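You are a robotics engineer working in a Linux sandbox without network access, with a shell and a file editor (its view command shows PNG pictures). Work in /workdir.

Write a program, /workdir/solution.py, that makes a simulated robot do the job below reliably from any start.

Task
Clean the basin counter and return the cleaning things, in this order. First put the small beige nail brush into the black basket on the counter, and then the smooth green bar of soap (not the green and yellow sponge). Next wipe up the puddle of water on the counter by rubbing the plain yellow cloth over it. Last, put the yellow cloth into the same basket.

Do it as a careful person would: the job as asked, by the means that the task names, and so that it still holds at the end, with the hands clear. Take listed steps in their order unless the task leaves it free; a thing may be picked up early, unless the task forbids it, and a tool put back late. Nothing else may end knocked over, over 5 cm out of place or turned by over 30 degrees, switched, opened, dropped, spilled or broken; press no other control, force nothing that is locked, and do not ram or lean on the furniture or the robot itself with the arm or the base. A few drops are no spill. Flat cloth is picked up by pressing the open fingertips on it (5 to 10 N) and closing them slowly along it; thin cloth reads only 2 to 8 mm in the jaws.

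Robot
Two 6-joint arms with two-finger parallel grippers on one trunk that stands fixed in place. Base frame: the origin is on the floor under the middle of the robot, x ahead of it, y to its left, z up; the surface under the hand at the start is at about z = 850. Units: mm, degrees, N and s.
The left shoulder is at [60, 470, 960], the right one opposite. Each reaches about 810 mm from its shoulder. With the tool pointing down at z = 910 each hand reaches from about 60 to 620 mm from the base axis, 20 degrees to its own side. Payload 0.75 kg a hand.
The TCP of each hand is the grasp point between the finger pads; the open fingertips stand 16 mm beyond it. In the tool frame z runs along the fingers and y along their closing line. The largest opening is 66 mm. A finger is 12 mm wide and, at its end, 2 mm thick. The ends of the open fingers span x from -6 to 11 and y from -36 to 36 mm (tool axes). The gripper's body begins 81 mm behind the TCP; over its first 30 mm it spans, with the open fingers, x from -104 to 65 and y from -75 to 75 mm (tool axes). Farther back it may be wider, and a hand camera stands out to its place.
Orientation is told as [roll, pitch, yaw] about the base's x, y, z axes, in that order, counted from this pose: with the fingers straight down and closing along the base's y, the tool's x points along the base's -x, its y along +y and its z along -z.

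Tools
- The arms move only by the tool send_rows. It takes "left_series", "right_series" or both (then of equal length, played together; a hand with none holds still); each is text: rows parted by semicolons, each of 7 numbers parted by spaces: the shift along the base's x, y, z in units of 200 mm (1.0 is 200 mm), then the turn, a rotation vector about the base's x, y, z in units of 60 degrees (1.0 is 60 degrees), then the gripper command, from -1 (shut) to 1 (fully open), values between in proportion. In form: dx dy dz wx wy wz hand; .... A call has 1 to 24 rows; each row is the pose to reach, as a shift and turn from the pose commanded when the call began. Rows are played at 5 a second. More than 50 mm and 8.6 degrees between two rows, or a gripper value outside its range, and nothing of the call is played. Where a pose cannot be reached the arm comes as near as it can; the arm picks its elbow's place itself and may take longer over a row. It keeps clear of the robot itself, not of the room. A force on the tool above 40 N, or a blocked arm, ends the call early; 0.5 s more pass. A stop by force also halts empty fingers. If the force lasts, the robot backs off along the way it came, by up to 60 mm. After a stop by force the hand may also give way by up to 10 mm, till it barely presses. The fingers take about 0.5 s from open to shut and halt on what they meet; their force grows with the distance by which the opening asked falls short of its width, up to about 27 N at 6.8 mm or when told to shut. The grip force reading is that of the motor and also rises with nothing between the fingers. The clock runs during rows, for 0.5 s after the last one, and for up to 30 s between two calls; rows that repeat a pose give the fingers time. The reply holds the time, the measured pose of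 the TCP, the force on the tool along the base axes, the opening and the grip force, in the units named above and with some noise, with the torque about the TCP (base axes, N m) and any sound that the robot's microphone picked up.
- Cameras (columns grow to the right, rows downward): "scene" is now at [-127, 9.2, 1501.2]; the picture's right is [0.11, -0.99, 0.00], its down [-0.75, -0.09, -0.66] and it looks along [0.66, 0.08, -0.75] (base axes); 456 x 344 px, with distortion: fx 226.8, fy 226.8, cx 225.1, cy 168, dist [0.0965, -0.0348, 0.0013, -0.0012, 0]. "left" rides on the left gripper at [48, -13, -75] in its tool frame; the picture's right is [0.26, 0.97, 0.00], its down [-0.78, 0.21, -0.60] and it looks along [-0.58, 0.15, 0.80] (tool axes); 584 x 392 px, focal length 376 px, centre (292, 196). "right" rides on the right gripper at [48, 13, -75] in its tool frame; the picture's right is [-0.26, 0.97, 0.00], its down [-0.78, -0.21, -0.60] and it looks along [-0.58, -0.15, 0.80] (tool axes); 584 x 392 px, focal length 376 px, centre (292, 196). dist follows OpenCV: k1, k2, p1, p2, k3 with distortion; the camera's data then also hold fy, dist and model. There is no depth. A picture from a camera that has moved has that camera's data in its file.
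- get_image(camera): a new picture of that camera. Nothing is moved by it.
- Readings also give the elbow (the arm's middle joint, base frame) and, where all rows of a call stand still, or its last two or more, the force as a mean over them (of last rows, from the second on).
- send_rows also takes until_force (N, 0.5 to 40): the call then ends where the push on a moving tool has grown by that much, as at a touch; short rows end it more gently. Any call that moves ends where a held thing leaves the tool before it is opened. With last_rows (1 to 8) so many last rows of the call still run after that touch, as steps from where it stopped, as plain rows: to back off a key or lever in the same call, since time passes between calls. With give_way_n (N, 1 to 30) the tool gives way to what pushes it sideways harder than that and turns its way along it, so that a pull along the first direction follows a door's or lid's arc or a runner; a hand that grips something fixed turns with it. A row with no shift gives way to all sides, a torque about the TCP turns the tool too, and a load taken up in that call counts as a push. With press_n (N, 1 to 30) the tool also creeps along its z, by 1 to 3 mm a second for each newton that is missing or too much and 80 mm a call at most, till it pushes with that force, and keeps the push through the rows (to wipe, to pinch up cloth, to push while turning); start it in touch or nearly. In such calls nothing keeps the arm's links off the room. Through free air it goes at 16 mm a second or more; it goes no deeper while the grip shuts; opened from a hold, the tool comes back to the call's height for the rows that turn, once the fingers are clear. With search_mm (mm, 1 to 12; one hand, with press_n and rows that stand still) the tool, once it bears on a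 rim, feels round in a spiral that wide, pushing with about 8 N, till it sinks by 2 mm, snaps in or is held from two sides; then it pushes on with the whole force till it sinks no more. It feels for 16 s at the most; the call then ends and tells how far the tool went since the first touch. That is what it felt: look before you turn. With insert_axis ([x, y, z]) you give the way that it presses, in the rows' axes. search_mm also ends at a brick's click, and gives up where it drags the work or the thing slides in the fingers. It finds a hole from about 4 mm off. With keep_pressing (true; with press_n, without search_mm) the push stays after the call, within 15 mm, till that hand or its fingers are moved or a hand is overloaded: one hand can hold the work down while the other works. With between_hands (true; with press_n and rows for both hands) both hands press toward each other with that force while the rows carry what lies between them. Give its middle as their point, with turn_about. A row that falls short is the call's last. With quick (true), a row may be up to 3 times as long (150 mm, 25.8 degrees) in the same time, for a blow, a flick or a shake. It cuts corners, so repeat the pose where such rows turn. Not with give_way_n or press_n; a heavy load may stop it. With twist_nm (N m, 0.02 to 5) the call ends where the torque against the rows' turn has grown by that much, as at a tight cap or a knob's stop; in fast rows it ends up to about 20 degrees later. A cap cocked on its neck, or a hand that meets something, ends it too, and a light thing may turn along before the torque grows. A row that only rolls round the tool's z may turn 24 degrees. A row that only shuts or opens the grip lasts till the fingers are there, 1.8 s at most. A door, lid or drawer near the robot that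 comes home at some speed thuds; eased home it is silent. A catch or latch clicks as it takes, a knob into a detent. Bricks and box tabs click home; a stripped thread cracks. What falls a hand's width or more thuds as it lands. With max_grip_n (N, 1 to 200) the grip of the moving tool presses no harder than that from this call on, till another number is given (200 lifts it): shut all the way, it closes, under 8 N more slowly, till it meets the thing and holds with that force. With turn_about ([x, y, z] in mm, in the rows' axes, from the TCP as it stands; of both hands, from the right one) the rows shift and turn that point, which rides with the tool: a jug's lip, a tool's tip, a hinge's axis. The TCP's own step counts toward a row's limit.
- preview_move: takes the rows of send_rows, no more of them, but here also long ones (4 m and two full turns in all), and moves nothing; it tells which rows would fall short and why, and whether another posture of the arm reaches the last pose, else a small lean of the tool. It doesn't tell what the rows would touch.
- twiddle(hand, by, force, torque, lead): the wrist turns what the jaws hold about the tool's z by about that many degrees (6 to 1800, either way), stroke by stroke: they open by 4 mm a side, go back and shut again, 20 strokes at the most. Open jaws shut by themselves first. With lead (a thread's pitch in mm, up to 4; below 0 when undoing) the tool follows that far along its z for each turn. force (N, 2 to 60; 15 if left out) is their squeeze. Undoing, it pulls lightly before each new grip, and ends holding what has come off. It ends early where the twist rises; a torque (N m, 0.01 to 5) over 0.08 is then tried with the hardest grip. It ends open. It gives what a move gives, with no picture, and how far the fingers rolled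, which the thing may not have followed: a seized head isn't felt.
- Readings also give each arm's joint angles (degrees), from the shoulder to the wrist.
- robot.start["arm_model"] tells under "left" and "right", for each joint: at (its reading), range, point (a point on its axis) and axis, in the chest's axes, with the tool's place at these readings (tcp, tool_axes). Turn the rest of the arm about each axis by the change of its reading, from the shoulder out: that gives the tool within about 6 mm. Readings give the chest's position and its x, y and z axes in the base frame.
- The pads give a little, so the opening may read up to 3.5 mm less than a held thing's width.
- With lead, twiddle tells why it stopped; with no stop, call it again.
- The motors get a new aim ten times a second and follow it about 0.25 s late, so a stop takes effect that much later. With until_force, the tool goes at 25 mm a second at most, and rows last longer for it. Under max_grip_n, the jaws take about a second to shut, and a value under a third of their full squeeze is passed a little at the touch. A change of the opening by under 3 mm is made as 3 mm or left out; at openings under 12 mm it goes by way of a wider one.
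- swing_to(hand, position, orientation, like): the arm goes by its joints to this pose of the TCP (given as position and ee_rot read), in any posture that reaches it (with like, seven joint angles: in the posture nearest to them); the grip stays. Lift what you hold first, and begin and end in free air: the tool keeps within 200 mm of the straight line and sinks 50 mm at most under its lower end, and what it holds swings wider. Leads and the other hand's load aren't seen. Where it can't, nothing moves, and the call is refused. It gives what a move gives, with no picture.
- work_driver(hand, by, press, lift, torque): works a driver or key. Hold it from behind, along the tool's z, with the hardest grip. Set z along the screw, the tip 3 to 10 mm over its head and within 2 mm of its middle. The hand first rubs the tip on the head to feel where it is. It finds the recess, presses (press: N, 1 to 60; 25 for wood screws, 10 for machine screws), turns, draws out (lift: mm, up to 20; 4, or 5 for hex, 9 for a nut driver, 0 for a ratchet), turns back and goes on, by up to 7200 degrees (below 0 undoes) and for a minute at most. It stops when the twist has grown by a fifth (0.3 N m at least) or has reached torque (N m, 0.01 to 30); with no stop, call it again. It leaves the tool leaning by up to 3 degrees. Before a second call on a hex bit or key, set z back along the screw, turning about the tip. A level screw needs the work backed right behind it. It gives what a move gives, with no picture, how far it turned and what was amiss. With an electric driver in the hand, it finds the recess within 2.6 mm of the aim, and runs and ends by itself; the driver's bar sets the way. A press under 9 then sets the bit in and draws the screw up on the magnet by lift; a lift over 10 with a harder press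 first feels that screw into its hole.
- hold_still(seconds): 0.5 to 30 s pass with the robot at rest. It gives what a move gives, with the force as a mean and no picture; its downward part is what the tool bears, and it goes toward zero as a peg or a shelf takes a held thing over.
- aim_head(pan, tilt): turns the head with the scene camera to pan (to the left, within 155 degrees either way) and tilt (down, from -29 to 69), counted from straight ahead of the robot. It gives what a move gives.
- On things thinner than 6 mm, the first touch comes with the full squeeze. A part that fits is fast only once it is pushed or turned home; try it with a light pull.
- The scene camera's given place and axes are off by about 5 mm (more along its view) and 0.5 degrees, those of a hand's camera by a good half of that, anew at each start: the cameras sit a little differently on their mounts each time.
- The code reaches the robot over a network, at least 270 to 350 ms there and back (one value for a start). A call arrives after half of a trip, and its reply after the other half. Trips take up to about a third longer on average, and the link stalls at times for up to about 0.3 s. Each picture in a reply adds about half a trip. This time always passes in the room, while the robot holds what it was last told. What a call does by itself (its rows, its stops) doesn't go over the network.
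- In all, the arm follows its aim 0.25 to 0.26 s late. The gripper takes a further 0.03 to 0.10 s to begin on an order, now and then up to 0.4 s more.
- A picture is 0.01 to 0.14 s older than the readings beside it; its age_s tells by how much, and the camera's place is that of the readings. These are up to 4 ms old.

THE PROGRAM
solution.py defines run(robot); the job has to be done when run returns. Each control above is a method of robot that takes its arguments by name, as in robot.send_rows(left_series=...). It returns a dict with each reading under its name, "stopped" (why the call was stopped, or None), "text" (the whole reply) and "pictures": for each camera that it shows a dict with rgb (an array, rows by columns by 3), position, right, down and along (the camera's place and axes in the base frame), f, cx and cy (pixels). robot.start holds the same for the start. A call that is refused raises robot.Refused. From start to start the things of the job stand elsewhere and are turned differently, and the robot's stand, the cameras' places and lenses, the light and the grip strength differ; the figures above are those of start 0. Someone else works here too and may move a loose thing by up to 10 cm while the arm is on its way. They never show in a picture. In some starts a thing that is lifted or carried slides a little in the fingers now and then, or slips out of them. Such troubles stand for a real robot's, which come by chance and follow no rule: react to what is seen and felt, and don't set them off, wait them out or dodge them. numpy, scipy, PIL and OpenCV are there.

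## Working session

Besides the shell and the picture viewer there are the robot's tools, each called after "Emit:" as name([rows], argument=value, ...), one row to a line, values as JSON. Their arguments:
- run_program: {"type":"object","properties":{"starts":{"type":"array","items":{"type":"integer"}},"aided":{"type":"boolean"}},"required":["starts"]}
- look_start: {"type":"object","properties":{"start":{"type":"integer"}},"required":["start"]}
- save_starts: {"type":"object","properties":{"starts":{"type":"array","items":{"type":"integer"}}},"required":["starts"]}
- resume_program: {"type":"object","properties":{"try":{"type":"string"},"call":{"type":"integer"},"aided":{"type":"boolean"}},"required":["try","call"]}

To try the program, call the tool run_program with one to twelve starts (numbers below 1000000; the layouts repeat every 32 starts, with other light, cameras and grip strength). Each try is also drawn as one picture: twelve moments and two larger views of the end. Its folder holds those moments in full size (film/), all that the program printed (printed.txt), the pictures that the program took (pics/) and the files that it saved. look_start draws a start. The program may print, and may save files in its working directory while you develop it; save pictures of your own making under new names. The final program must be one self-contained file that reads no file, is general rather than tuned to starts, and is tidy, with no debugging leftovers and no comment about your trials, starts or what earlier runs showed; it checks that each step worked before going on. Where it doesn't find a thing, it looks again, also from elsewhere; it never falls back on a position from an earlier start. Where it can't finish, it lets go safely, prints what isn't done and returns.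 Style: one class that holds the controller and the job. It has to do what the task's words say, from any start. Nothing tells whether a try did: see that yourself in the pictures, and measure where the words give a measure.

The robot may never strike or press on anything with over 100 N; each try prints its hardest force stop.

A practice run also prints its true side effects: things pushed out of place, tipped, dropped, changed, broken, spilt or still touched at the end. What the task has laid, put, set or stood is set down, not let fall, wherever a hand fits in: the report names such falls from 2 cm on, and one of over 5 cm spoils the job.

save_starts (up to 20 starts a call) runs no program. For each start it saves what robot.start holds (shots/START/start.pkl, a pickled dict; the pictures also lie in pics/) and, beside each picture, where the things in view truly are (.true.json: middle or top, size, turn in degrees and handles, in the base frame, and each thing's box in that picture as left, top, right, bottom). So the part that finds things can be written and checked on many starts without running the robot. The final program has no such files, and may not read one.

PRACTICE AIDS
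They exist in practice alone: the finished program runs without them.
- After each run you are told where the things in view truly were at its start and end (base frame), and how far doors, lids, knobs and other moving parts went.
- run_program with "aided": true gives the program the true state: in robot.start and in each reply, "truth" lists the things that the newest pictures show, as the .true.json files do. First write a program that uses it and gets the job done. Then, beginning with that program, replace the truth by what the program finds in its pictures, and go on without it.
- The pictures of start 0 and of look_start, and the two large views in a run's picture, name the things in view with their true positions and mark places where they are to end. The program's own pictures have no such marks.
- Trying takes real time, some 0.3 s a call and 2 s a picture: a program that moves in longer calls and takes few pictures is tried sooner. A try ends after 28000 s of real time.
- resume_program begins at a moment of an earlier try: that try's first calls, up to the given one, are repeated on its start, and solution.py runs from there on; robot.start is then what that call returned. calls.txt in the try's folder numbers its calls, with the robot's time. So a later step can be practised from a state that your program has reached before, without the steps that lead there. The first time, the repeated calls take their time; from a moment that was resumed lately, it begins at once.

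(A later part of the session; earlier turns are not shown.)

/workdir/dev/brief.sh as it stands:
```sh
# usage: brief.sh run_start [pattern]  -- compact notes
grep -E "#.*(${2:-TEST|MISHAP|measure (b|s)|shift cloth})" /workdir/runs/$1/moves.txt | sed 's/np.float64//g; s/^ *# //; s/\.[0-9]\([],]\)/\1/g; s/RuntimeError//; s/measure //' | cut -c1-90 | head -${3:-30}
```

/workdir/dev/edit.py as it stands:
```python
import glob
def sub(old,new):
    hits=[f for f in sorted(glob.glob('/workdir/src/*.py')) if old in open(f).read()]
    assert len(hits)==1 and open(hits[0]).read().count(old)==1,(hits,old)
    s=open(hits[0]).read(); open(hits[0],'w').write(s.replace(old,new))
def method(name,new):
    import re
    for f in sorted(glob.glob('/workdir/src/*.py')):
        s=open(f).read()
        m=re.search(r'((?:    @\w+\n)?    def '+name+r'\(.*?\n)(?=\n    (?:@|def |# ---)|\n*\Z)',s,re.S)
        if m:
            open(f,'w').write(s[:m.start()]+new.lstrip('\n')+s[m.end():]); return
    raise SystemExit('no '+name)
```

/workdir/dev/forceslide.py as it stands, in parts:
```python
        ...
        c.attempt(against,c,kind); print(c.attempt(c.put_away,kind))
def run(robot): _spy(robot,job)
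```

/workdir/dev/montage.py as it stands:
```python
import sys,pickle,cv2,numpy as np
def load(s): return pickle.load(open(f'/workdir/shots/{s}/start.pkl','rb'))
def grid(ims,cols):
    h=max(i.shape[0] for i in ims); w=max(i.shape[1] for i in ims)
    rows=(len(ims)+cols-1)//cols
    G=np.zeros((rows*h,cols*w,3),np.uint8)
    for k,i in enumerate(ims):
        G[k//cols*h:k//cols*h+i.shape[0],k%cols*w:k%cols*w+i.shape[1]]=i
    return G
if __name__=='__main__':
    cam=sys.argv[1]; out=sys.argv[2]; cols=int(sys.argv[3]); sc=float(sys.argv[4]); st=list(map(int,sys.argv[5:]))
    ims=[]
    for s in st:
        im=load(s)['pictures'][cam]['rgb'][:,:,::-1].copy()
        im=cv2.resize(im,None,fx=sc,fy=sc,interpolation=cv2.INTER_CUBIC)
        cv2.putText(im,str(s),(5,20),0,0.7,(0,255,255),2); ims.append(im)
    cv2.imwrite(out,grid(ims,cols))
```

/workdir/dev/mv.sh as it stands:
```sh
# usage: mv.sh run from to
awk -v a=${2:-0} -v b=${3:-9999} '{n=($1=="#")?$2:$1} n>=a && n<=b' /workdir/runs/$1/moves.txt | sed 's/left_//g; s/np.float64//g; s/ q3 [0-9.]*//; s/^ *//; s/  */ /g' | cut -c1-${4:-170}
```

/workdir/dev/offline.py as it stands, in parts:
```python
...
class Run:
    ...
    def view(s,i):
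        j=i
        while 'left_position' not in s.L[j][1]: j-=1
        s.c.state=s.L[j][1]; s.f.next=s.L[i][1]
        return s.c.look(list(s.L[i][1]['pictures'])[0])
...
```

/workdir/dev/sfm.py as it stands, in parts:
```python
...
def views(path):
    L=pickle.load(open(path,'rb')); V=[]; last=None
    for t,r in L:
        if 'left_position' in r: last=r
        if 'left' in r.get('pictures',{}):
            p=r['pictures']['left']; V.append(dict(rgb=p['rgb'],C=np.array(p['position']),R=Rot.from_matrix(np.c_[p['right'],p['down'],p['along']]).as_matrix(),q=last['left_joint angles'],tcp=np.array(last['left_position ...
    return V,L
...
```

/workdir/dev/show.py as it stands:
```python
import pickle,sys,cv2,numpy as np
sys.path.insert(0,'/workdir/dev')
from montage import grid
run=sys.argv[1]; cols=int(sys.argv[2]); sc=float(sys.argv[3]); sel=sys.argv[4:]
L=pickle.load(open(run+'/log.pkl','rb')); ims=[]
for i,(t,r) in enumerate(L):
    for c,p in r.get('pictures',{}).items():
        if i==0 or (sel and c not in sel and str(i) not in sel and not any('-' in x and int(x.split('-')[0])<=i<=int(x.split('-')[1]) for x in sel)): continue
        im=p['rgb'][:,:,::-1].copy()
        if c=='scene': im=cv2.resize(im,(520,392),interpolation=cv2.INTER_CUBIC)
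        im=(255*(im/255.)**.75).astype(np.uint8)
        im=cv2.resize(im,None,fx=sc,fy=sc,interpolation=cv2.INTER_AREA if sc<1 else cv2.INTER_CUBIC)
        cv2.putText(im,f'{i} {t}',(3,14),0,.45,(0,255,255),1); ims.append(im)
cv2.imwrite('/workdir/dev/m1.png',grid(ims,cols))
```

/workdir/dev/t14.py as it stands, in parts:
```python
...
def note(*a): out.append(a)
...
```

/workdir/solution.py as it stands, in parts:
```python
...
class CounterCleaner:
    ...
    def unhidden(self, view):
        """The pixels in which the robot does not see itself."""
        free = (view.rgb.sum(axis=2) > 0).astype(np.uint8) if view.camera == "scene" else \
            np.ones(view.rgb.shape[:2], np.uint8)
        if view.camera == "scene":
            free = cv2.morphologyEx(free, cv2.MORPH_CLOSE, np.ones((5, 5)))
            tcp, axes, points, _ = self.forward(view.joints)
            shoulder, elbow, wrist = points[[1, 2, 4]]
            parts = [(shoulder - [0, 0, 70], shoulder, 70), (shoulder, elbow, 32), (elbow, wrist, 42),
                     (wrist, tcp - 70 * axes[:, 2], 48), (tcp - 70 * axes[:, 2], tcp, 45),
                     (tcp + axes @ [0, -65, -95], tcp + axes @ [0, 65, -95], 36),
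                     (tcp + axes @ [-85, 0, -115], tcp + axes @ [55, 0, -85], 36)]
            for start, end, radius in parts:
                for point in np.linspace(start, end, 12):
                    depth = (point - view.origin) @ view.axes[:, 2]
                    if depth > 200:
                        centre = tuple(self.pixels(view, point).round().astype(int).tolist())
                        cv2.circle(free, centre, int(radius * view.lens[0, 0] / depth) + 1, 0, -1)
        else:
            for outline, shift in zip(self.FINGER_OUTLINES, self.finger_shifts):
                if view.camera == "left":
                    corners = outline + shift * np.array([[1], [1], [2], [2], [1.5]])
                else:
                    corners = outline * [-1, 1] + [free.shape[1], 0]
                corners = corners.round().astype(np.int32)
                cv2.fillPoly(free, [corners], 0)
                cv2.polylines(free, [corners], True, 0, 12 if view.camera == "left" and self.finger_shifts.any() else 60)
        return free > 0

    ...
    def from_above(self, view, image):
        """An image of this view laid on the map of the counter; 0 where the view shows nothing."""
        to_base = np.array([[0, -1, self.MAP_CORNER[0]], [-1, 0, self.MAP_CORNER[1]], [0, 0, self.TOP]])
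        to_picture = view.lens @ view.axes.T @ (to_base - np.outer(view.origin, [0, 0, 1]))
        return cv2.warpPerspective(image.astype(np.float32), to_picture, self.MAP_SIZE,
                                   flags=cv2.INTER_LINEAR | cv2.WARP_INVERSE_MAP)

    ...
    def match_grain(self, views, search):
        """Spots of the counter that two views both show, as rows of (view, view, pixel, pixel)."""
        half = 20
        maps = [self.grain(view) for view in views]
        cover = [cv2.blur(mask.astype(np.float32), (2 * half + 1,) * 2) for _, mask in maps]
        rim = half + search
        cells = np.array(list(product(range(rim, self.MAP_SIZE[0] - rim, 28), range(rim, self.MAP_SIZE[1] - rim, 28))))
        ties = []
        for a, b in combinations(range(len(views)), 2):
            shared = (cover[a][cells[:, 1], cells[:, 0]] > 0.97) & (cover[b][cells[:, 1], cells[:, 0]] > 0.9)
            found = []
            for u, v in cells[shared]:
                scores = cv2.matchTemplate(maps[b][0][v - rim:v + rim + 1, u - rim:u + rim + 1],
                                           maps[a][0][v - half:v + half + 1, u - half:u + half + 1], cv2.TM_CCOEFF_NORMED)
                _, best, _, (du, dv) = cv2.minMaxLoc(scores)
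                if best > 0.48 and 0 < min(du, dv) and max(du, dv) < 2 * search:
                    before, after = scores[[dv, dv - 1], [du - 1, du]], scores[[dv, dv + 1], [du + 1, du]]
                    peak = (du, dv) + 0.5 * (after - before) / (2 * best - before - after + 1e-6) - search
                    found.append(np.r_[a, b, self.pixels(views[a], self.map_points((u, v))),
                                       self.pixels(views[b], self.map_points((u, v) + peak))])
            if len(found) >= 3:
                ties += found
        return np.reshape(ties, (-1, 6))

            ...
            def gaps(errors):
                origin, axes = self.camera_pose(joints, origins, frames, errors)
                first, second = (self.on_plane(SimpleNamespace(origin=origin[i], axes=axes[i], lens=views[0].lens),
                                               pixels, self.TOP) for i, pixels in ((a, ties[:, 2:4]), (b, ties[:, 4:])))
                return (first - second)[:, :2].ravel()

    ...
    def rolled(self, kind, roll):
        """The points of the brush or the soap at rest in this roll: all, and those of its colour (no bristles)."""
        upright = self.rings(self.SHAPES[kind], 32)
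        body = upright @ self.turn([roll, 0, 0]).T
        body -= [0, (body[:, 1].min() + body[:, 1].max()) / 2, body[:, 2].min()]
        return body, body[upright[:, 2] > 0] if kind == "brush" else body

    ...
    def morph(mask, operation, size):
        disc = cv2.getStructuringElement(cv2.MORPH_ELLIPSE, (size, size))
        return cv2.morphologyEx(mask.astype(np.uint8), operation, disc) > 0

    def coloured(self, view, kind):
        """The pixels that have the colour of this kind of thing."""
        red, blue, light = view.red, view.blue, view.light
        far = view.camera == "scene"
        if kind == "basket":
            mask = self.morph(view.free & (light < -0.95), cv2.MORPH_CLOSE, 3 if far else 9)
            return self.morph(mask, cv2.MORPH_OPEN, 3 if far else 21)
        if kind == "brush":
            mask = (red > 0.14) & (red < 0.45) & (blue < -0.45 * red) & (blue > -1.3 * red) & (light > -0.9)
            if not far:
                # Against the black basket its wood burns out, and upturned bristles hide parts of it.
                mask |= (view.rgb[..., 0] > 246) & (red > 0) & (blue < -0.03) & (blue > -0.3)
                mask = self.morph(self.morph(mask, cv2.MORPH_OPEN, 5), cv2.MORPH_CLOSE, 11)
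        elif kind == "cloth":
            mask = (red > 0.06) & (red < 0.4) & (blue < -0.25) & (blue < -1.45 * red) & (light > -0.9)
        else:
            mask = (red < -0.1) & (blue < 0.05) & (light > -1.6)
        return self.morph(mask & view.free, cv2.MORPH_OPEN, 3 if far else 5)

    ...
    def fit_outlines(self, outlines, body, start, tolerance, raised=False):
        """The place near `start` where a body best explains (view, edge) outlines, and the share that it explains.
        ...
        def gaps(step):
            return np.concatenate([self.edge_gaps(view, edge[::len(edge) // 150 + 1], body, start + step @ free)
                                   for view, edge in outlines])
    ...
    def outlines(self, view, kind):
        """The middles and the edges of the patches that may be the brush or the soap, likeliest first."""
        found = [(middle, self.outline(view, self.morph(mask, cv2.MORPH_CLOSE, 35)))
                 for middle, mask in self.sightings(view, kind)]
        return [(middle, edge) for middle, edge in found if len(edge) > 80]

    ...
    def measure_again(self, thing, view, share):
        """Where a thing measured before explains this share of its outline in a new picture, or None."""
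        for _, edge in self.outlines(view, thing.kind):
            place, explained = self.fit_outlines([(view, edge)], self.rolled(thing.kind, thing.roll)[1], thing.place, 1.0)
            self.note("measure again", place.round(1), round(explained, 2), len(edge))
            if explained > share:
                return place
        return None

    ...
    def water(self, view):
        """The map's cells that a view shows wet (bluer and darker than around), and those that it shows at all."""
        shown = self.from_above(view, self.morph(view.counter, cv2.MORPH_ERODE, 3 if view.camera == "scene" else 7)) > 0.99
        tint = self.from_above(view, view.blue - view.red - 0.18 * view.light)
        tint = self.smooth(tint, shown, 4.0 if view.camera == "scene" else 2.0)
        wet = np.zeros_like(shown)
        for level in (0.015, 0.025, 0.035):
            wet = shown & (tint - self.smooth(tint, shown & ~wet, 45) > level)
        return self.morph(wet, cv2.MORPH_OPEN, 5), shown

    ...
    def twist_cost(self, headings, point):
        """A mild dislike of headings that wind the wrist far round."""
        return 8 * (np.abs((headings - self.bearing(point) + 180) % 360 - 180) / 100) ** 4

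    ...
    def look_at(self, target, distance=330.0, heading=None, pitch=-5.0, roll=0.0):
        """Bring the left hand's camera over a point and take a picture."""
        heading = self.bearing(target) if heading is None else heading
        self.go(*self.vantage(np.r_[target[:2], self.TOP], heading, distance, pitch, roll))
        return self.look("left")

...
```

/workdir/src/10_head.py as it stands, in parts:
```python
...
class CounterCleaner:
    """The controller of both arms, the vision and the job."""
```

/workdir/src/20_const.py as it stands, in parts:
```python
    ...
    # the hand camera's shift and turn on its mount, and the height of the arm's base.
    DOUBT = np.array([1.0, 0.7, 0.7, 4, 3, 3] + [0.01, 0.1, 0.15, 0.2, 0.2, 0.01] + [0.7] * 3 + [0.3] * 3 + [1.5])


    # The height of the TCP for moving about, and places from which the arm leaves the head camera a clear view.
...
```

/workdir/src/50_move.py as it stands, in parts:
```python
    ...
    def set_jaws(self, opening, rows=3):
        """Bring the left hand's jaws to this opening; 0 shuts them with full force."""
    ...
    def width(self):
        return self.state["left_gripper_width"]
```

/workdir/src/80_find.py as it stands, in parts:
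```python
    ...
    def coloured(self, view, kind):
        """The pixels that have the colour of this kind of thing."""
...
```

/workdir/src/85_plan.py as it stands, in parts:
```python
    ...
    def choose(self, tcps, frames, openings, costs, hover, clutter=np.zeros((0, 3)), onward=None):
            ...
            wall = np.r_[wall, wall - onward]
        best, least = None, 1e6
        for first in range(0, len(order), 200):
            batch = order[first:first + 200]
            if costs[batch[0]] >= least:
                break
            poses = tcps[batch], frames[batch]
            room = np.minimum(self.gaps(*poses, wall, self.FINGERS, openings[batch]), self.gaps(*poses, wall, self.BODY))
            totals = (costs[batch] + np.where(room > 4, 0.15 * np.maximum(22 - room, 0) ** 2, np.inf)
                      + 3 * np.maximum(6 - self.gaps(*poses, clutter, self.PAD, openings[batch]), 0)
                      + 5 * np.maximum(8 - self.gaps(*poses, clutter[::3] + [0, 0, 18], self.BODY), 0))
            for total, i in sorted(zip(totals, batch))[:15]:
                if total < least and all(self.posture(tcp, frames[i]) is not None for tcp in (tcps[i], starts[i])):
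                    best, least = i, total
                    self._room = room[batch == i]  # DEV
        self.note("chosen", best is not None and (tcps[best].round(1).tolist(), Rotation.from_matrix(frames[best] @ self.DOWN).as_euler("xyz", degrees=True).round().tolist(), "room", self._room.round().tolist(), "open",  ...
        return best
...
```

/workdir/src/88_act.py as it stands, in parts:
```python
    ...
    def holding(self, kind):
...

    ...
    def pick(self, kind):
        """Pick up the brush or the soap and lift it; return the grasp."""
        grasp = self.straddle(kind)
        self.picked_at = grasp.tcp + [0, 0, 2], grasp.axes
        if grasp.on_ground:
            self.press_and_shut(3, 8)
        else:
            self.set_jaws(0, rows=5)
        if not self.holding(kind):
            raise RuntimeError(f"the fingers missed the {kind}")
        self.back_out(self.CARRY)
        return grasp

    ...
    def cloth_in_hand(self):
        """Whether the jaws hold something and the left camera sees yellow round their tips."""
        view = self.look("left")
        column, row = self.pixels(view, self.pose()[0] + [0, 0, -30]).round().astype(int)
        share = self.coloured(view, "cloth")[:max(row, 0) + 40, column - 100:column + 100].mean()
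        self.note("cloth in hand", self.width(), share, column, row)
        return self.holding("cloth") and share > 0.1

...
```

```bash
cd /workdir; for s in 55 58; do echo == $s; sh dev/brief.sh 030_start$s; done
```

```text
== 55
35 brush ([430, 347, 850, -7], 0) 1.0 271 0
69 TEST placed against wall brush
72 brush ([361, 529, 850, 2], 0) 0.94 255 0
89 brush ([421, 537, 854, 1], 0) 0.57 277 0
106 brush ([492, 546, 854, 2], 180) 0.58 281 0
115 brush ([486, 542, 854, 5], 0) 0.5 283 1
132 brush ([553, 552, 850, 5], 0) 0.65 265 0
143 MISHAP ('the fingers missed the brush')
165 brush ([561, 367, 850, 16], 180) 0.9 283 0
198 soap ([579, 203, 850, -75], 0) 1.0 256 0
231 TEST placed against wall soap
234 soap ([276, 355, 850, -10], 0) 0.44 241 0
253 soap ([341, 362, 850, -8], 0) 0.54 246 0
274 soap ([417, 345, 850, -7], 0) 0.54 253 0
291 soap ([479, 358, 850, 5], 0) 0.56 241 0
307 soap ([541, 378, 850, 21], 0) 0.72 240 0
324 soap ([597, 406, 850, 26], 0) 0.99 265 0
== 58
35 brush ([462, 423, 850, -35], 0) 1.0 235 0
69 TEST placed against wall brush
72 brush ([286, 439, 850, 46], 0) 0.95 239 0
104 soap ([631, 224, 850, 60], 0) 1.0 259 0
136 TEST placed against wall soap
139 soap ([369, 519, 850, -0], 0) 0.67 250 0
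156 soap ([436, 525, 850, 2], 0) 0.6 236 0
173 soap ([503, 522, 850, 1], 0) 0.67 243 0
190 soap ([571, 533, 850, 21], 0) 0.56 252 0
207 soap ([623, 572, 850, 23], 0) 0.83 266 0
224 soap ([682, 597, 850, 12], 0) 0.95 263 0
```

```bash
cd /workdir && sh dev/mv.sh 030_start55 126 164 150 | grep -v "basket \["; python dev/show.py runs/030_start55 3 0.7 129-160
```

```text
126 go<inspect_basket l 289.6 [293.4, 545.9, 1188.6] [-0.2, 1.7, 25.3] F [3.6, -0.4, -6.1] w 65.9 0.0 
129 go<look_at l 293.6 [395.3, 496.8, 1077.5] [-0.9, 3.8, 6.0] F [-1.8, 1.1, 4.4] w 65.9 0.1 
131 go<look_at l 296.2 [469.2, 505.2, 1065.4] [-0.3, 5.7, 5.5] F [-18.6, -1.9, -9.9] w 65.9 0.1 
# 132 measure brush ([553.6, 552.3, 850.0, 5.3], 0) 0.65 265 0
# 132 chosen ([568.7, 538.3, 886.4], [40.0, -25.0, 19.0], 'room', [4.0], 'open', 65, 'reach', 575, 'cost', 145)
133 go<come_in l 301.9 [548.2, 371.0, 1046.3] [42.5, -21.2, 14.9] F [-22.0, 12.3, -7.5] w 65.9 0.0 
134 go<come_in l 305.0 [560.0, 482.1, 927.3] [42.1, -21.4, 15.4] F [18.1, -7.0, -2.0] w 65.9 0.1 
135 go<ease l 307.0 [561.3, 496.9, 921.2] [41.5, -21.8, 16.0] F [19.1, -5.0, -3.8] w 65.9 0.1 
# 135 ease [ 2.2 -2.2 -5.2] lag 0.0 push -0.8
136 go<ease l 308.8 [562.7, 501.6, 919.8] [41.4, -22.3, 16.1] F [21.1, -6.6, -3.2] w 65.9 0.0 
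# 136 ease [ 0.2 -0.7 -0.8] lag 0.8 push 0.5
# 137 measure again [553.6 550.6 850. 11.3] 0.88 339
138 go<ease l 311.2 [564.3, 509.7, 915.4] [41.3, -22.5, 15.6] F [17.3, -5.7, -1.1] w 65.9 0.0 
# 138 ease [ -2.4 2.1 -38.6] lag 2.0 push 1.7
139 go<ease l 313.0 [564.3, 516.4, 912.6] [40.9, -22.8, 16.1] F [12.7, -3.7, 0.2] w 65.9 0.1 
# 139 ease [ -3.3 4.7 -31.8] lag 6.2 push 1.6
140 go<ease l 315.1 [565.1, 519.2, 910.0] [40.6, -23.2, 16.3] F [0.2, -0.1, 4.2] w 65.9 0.0 
# 140 ease [ -3.8 4.6 -27.9] lag 13.4 push 3.0
141 go<ease l 317.1 [564.3, 524.2, 896.6] [41.9, -22.0, 15.7] F [-6.7, 0.6, 3.5] w 65.9 0.1 
# 141 ease [ 0.9 0.3 -15.1] lag 11.6 push 2.6
142 go<ease l 318.9 [566.5, 531.1, 890.6] [41.5, -22.1, 15.9] F [5.4, -1.7, 5.5] w 65.9 0.1 
# 142 ease [-0.6 0.1 -5.8] lag 13.3 push 4.5
143 press_and_shut<pick l 324.2 [569.8, 545.4, 897.5] [42.9, -23.5, 14.8] F [-1.4, 4.0, 12.7] w 0.8 33.3 {'press_n': 3} 
# 143 MISHAP RuntimeError('the fingers missed the brush')
144 go<back_out l 328.0 [544.5, 374.7, 1031.1] [42.1, -22.1, 15.7] F [-22.1, 13.8, -7.8] w 0.3 32.9 
145 go<back_out l 329.7 [548.3, 377.4, 1044.1] [43.3, -23.0, 14.5] F [-9.3, 4.0, -4.8] w 0.3 33.4 
146 set_jaws<let_go l 331.7 [548.8, 377.6, 1046.1] [43.6, -23.1, 14.0] F [5.2, -3.5, 2.9] w 65.9 0.2 
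148 go<inspect_basket l 335.8 [344.2, 485.0, 1194.8] [-0.6, 0.9, 9.2] F [13.2, 0.3, 10.8] w 65.9 0.0 
150 go<inspect_basket l 339.6 [166.8, 441.6, 1196.0] [-0.2, -0.5, 3.2] F [6.3, 0.4, 8.4] w 65.9 0.3 
154 go<candidates l 345.4 [298.1, 130.8, 1114.1] [0.6, -9.1, -58.3] F [-8.6, 14.2, -10.7] w 65.9 0.1 
156 go<candidates l 349.3 [333.3, 446.0, 1185.5] [0.5, -9.3, -8.5] F [0.2, -0.7, -8.7] w 65.9 0.1 
158 go<candidates l 353.3 [294.3, 749.6, 1155.0] [0.7, -10.3, 45.1] F [-7.6, -10.9, -9.9] w 65.9 0.1 
160 go<look_at l 357.1 [230.9, 461.8, 1072.3] [-0.4, 4.7, 3.1] F [9.5, 1.3, 6.1] w 65.9 0.0 
162 go<look_at l 359.9 [295.9, 353.0, 1068.5] [-0.1, 5.4, -22.8] F [-10.1, 6.7, -6.1] w 65.9 0.0 
164 go<look_at l 363.0 [488.4, 338.2, 1066.0] [-0.4, 5.1, -17.4] F [-22.0, 6.2, -11.9] w 65.9 0.1 
```

View /workdir/dev/m1.png

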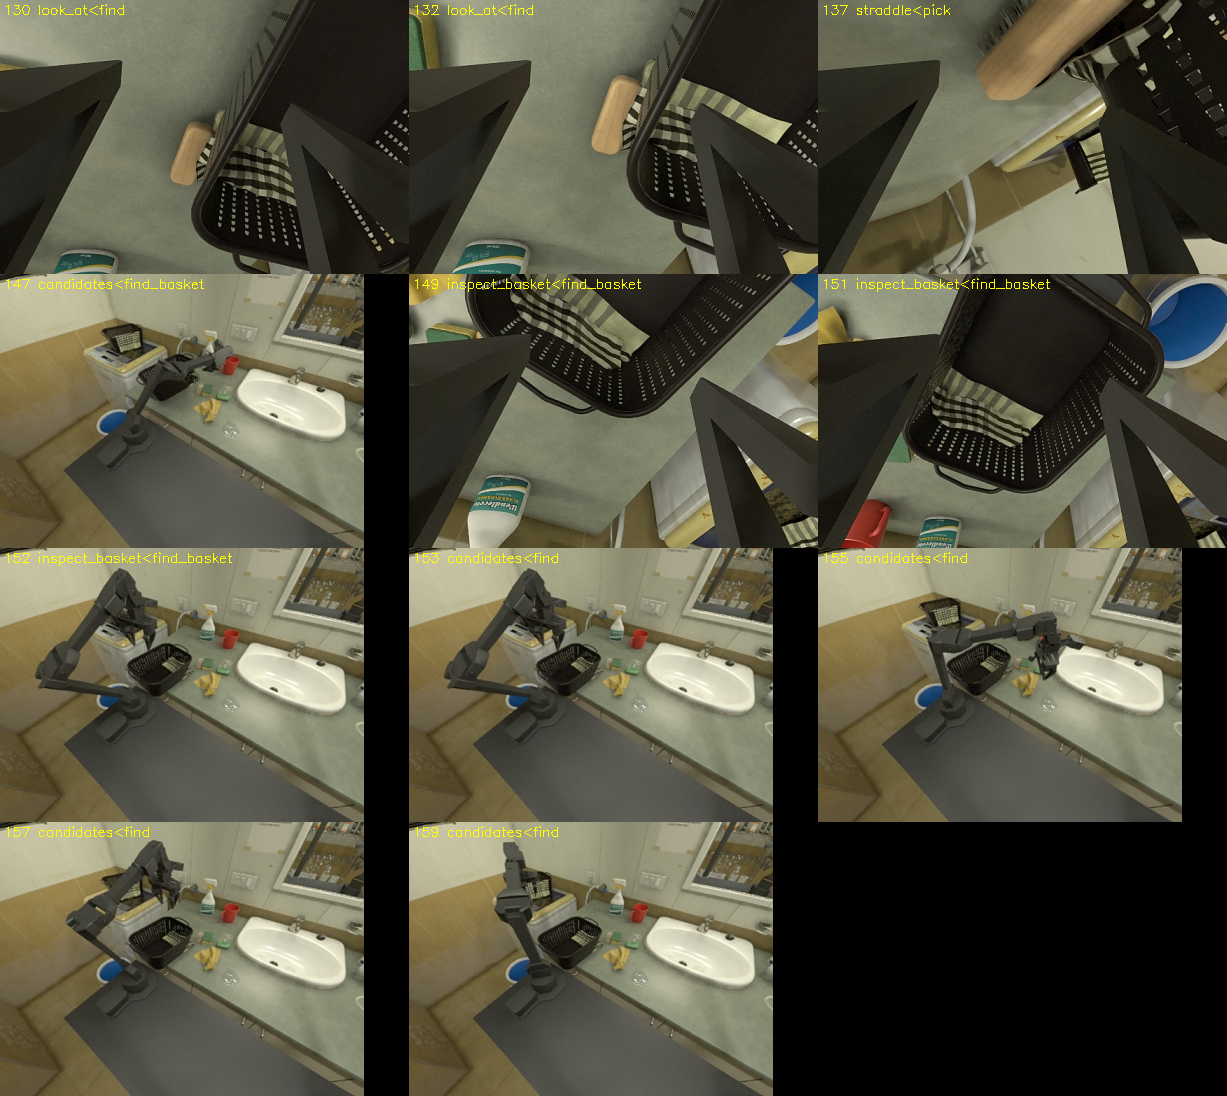

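```bash
cd /workdir && ls runs/030_start58; grep -rl "laid on" runs --include=*.txt | head; python - <<'EOF'
import pickle,numpy as np
for d in ('029_start55','030_start58','029_start50','026_start61','026_start56'):
    L=pickle.load(open(f'runs/{d}/log.pkl','rb')); last={}; out=[]
    for i,(t,r) in enumerate(L):
        for x in r.get('truth',[]) or []:
            if 'cloth' in x['name'] or 'duster' in x['name']:
                c=np.array(x['centre'])
                if x['name'] in last and np.linalg.norm(c-last[x['name']])>2.5: out.append((i,t.split('<')[0][:8],x['name'][:3],(c-last[x['name']]).astype(int).tolist()))
                if x['name'] not in last or np.linalg.norm(c-last[x['name']])>2.5: last[x['name']]=c
    print(d,out[:7])
print({x['name'] for t,r in L for x in r.get('truth',[]) or []})
EOF
```

```text
calls.txt
film
film.png
log.pkl
moves.txt
pics
printed.txt
solution.py
state.pkl
029_start55 [(434, 'press_an', 'che', [-1, 36, -1]), (457, 'go', 'che', [-2, 7, 0])]
030_start58 [(65, 'go', 'yel', [-2, 7, -3]), (133, 'go', 'yel', [-3, 7, -1]), (180, 'go', 'che', [1, 3, 0])]
029_start50 [(51, 'go', 'che', [0, -2, 6]), (53, 'go', 'che', [2, 1, -7]), (83, 'go', 'che', [-1, -1, 5]), (85, 'go', 'che', [2, 1, -5]), (126, 'go', 'yel', [-9, 37, -6]), (154, 'go', 'yel', [3, -5, 1]), (247, 'go', 'yel', [-1, 3, -1])]
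026_start61 [(43, 'set_jaws', 'yel', [-4, -7, -2]), (69, 'go', 'yel', [0, 0, -4]), (72, 'go', 'yel', [-2, -1, 119]), (73, 'go', 'yel', [4, 0, 23]), (75, 'go', 'yel', [-1, -44, 17]), (76, 'go', 'yel', [3, -4, -138]), (77, 'go', 'yel', [0, 0, -6])]
026_start56 [(42, 'go', 'yel', [0, 0, -3]), (44, 'go', 'yel', [-1, 0, -3]), (45, 'press_an', 'yel', [10, 12, 2]), (46, 'go', 'yel', [-1, 3, 97]), (47, 'go', 'yel', [4, -1, 20]), (49, 'go', 'yel', [-4, -38, 21]), (50, 'go', 'yel', [1, -3, -125])]
{'bar of soap', 'nail brush', 'cleaning basket', 'glass spray', 'glass spray trigger', 'yellow duster', 'checked cloth', 'red bath mug', 'sponge', 'top left drawer'}
```

```bash
cd /workdir && cat > dev/e34.py <<'EOF'
import sys; sys.path.insert(0,'dev')
from edit import *
sub('''        if not self.holding(kind):
            raise RuntimeError(f"the fingers missed the {kind}")
''','''        if not self.holding(kind):
            self.set_jaws(grasp.opening)
            raise RuntimeError(f"the fingers missed the {kind}")
''')
sub('np.where(room > 4,','np.where(room > 7,')
sub('''[0.3] * 3 + [1.5])

''','''[0.3] * 3 + [1.5])
''')
sub('''        share = self.coloured(view, "cloth")[:max(row, 0) + 40, column - 100:column + 100].mean()
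        self.note("cloth in hand", self.width(), share, column, row)
''','''        share = self.coloured(view, "cloth")[:max(row, 0) + 40, column - 100:column + 100].mean()
        self.note("cloth in hand", self.width(), share)
''')
EOF
python dev/e34.py
cat > dev/final.sh <<'EOF'
cd /workdir; { cat src/*.py | grep -v -e '^ *self\.note(' -e '# DEV$'; printf '\n\ndef run(robot):\n    CounterCleaner(robot).run()\n'; } | cat -s | python -c "
import sys,re
s=sys.stdin.read()
s=re.sub(r'\n+(class |def run\(robot)',r'\n\n\n\1',s)
sys.stdout.write(s)" > ${1:-solution.py}
EOF
sh dev/final.sh dev/final_check.py; awk 'length>120{print FILENAME":"NR": "length": "$0}' dev/final_check.py; python -m pyflakes dev/final_check.py 2>&1 | head; wc -l dev/final_check.py; python - <<'EOF'
import re
s=open('/workdir/dev/final_check.py').read()
for n in re.findall(r'def (\w+)\(',s)+re.findall(r'^    ([A-Z_]+) =',s,re.M):
    if len(re.findall(r'\b'+n+r'\b',s))<2: print('unused',n)
EOF
```

```text
dev/final_check.py:355: 121:                 cv2.polylines(free, [corners], True, 0, 12 if view.camera == "left" and self.finger_shifts.any() else 60)
dev/final_check.py:435: 122:                                            maps[a][0][v - half:v + half + 1, u - half:u + half + 1], cv2.TM_CCOEFF_NORMED)
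dev/final_check.py:656: 122:             place, explained = self.fit_outlines([(view, edge)], self.rolled(thing.kind, thing.roll)[1], thing.place, 1.0)
dev/final_check.py:697: 123:         shown = self.from_above(view, self.morph(view.counter, cv2.MORPH_ERODE, 3 if view.camera == "scene" else 7)) > 0.99
dev/final_check.py:774: 121:             room = np.minimum(self.gaps(*poses, wall, self.FINGERS, openings[batch]), self.gaps(*poses, wall, self.BODY))
dev/final_check.py:818: 121:         """A pose of the shut fingertips behind one end of a thing, and a push along it, away from the counter's edge."""
dev/final_check.py:844: 128:         spot, headings, pitch, roll = np.transpose(list(product(best, range(-180, 180, 15), (-20, -10, 0, 10, 20), (-8, 0, 8))))
dev/final_check.py:849: 125:         costs = 0.05 * pitch ** 2 + 0.2 * roll ** 2 + off - merits[spot] + 3 * self.twist_cost(headings, points.mean(axis=0))
dev/final_check.py:856: 123:         """A pose that sets what the hand holds on the basket's floor, as level as may be and away from what lies there."""
dev/final_check.py:905: 121:             views += [self.look_at((x, y + sideways), distance - nearer, *lean) for x, y, distance, *lean in self.SURVEY]
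python3.13: No module named pyflakes
1250 dev/final_check.py
unused __init__
```

```bash
cd /workdir && cat > dev/e35.py <<'EOF'
import sys; sys.path.insert(0,'dev')
from edit import *
sub('''                cv2.polylines(free, [corners], True, 0, 12 if view.camera == "left" and self.finger_shifts.any() else 60)
''','''                located = view.camera == "left" and self.finger_shifts.any()
                cv2.polylines(free, [corners], True, 0, 12 if located else 60)
''')
sub('''                scores = cv2.matchTemplate(maps[b][0][v - rim:v + rim + 1, u - rim:u + rim + 1],
                                           maps[a][0][v - half:v + half + 1, u - half:u + half + 1], cv2.TM_CCOEFF_NORMED)
''','''                template = maps[a][0][v - half:v + half + 1, u - half:u + half + 1]
                window = maps[b][0][v - rim:v + rim + 1, u - rim:u + rim + 1]
                scores = cv2.matchTemplate(window, template, cv2.TM_CCOEFF_NORMED)
''')
sub('''        for _, edge in self.outlines(view, thing.kind):
            place, explained = self.fit_outlines([(view, edge)], self.rolled(thing.kind, thing.roll)[1], thing.place, 1.0)
''','''        solid = self.rolled(thing.kind, thing.roll)[1]
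        for _, edge in self.outlines(view, thing.kind):
            place, explained = self.fit_outlines([(view, edge)], solid, thing.place, 1.0)
''')
sub('''        shown = self.from_above(view, self.morph(view.counter, cv2.MORPH_ERODE, 3 if view.camera == "scene" else 7)) > 0.99
''','''        far = view.camera == "scene"
        shown = self.from_above(view, self.morph(view.counter, cv2.MORPH_ERODE, 3 if far else 7)) > 0.99
''')
sub('''4.0 if view.camera == "scene" else 2.0)''','''4.0 if far else 2.0)''')
sub('''            room = np.minimum(self.gaps(*poses, wall, self.FINGERS, openings[batch]), self.gaps(*poses, wall, self.BODY))
''','''            room = np.minimum(self.gaps(*poses, wall, self.FINGERS, openings[batch]),
                              self.gaps(*poses, wall, self.BODY))
''')
sub('''"""A pose of the shut fingertips behind one end of a thing, and a push along it, away from the counter's edge."""''',
    '''"""A pose of the shut fingertips behind a thing, and a push that takes it along the basket's wall."""''')
sub('''        spot, headings, pitch, roll = np.transpose(list(product(best, range(-180, 180, 15), (-20, -10, 0, 10, 20), (-8, 0, 8))))
''','''        spot, headings, pitch, roll = np.transpose(list(product(
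            best, range(-180, 180, 15), range(-20, 21, 10), (-8, 0, 8))))
''')
sub('''        costs = 0.05 * pitch ** 2 + 0.2 * roll ** 2 + off - merits[spot] + 3 * self.twist_cost(headings, points.mean(axis=0))
''','''        costs = (0.05 * pitch ** 2 + 0.2 * roll ** 2 + off - merits[spot]
                 + 3 * self.twist_cost(headings, points.mean(axis=0)))
''')
sub('''"""A pose that sets what the hand holds on the basket's floor, as level as may be and away from what lies there."""''',
    '''"""A pose that sets the held thing on the basket's floor, as level as may be and clear of what lies there."""''')
sub('''            views += [self.look_at((x, y + sideways), distance - nearer, *lean) for x, y, distance, *lean in self.SURVEY]
''','''            for x, y, distance, *lean in self.SURVEY:
                views.append(self.look_at((x, y + sideways), distance - nearer, *lean))
''')
sub('''        free = (view.rgb.sum(axis=2) > 0).astype(np.uint8) if view.camera == "scene" else \\
            np.ones(view.rgb.shape[:2], np.uint8)
        if view.camera == "scene":
            free = cv2.morphologyEx(free, cv2.MORPH_CLOSE, np.ones((5, 5)))
''','''        if view.camera == "scene":
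            free = cv2.morphologyEx((view.rgb.sum(axis=2) > 0).astype(np.uint8), cv2.MORPH_CLOSE, np.ones((5, 5)))
''')
sub('''        else:
            for outline, shift in zip(self.FINGER_OUTLINES''','''        else:
            free = np.ones(view.rgb.shape[:2], np.uint8)
            for outline, shift in zip(self.FINGER_OUTLINES''')
EOF
python dev/e35.py && cp -r src old/src_031 && sh dev/final.sh && awk 'length>120' solution.py; grep -n "note\|DEV" solution.py; python -c "import solution"; tail -5 solution.py
```

```text
948:        """Measure the basket and note what covers its floor; return the picture, or None without a basket."""
1147:        """Choose where the right hand's camera watches the puddle from, and note how far off it maps its middle."""
        print("Not done: " + "; ".join(step[0] for step in steps) + "." if steps else "All done.")


def run(robot):
    CounterCleaner(robot).run()
```

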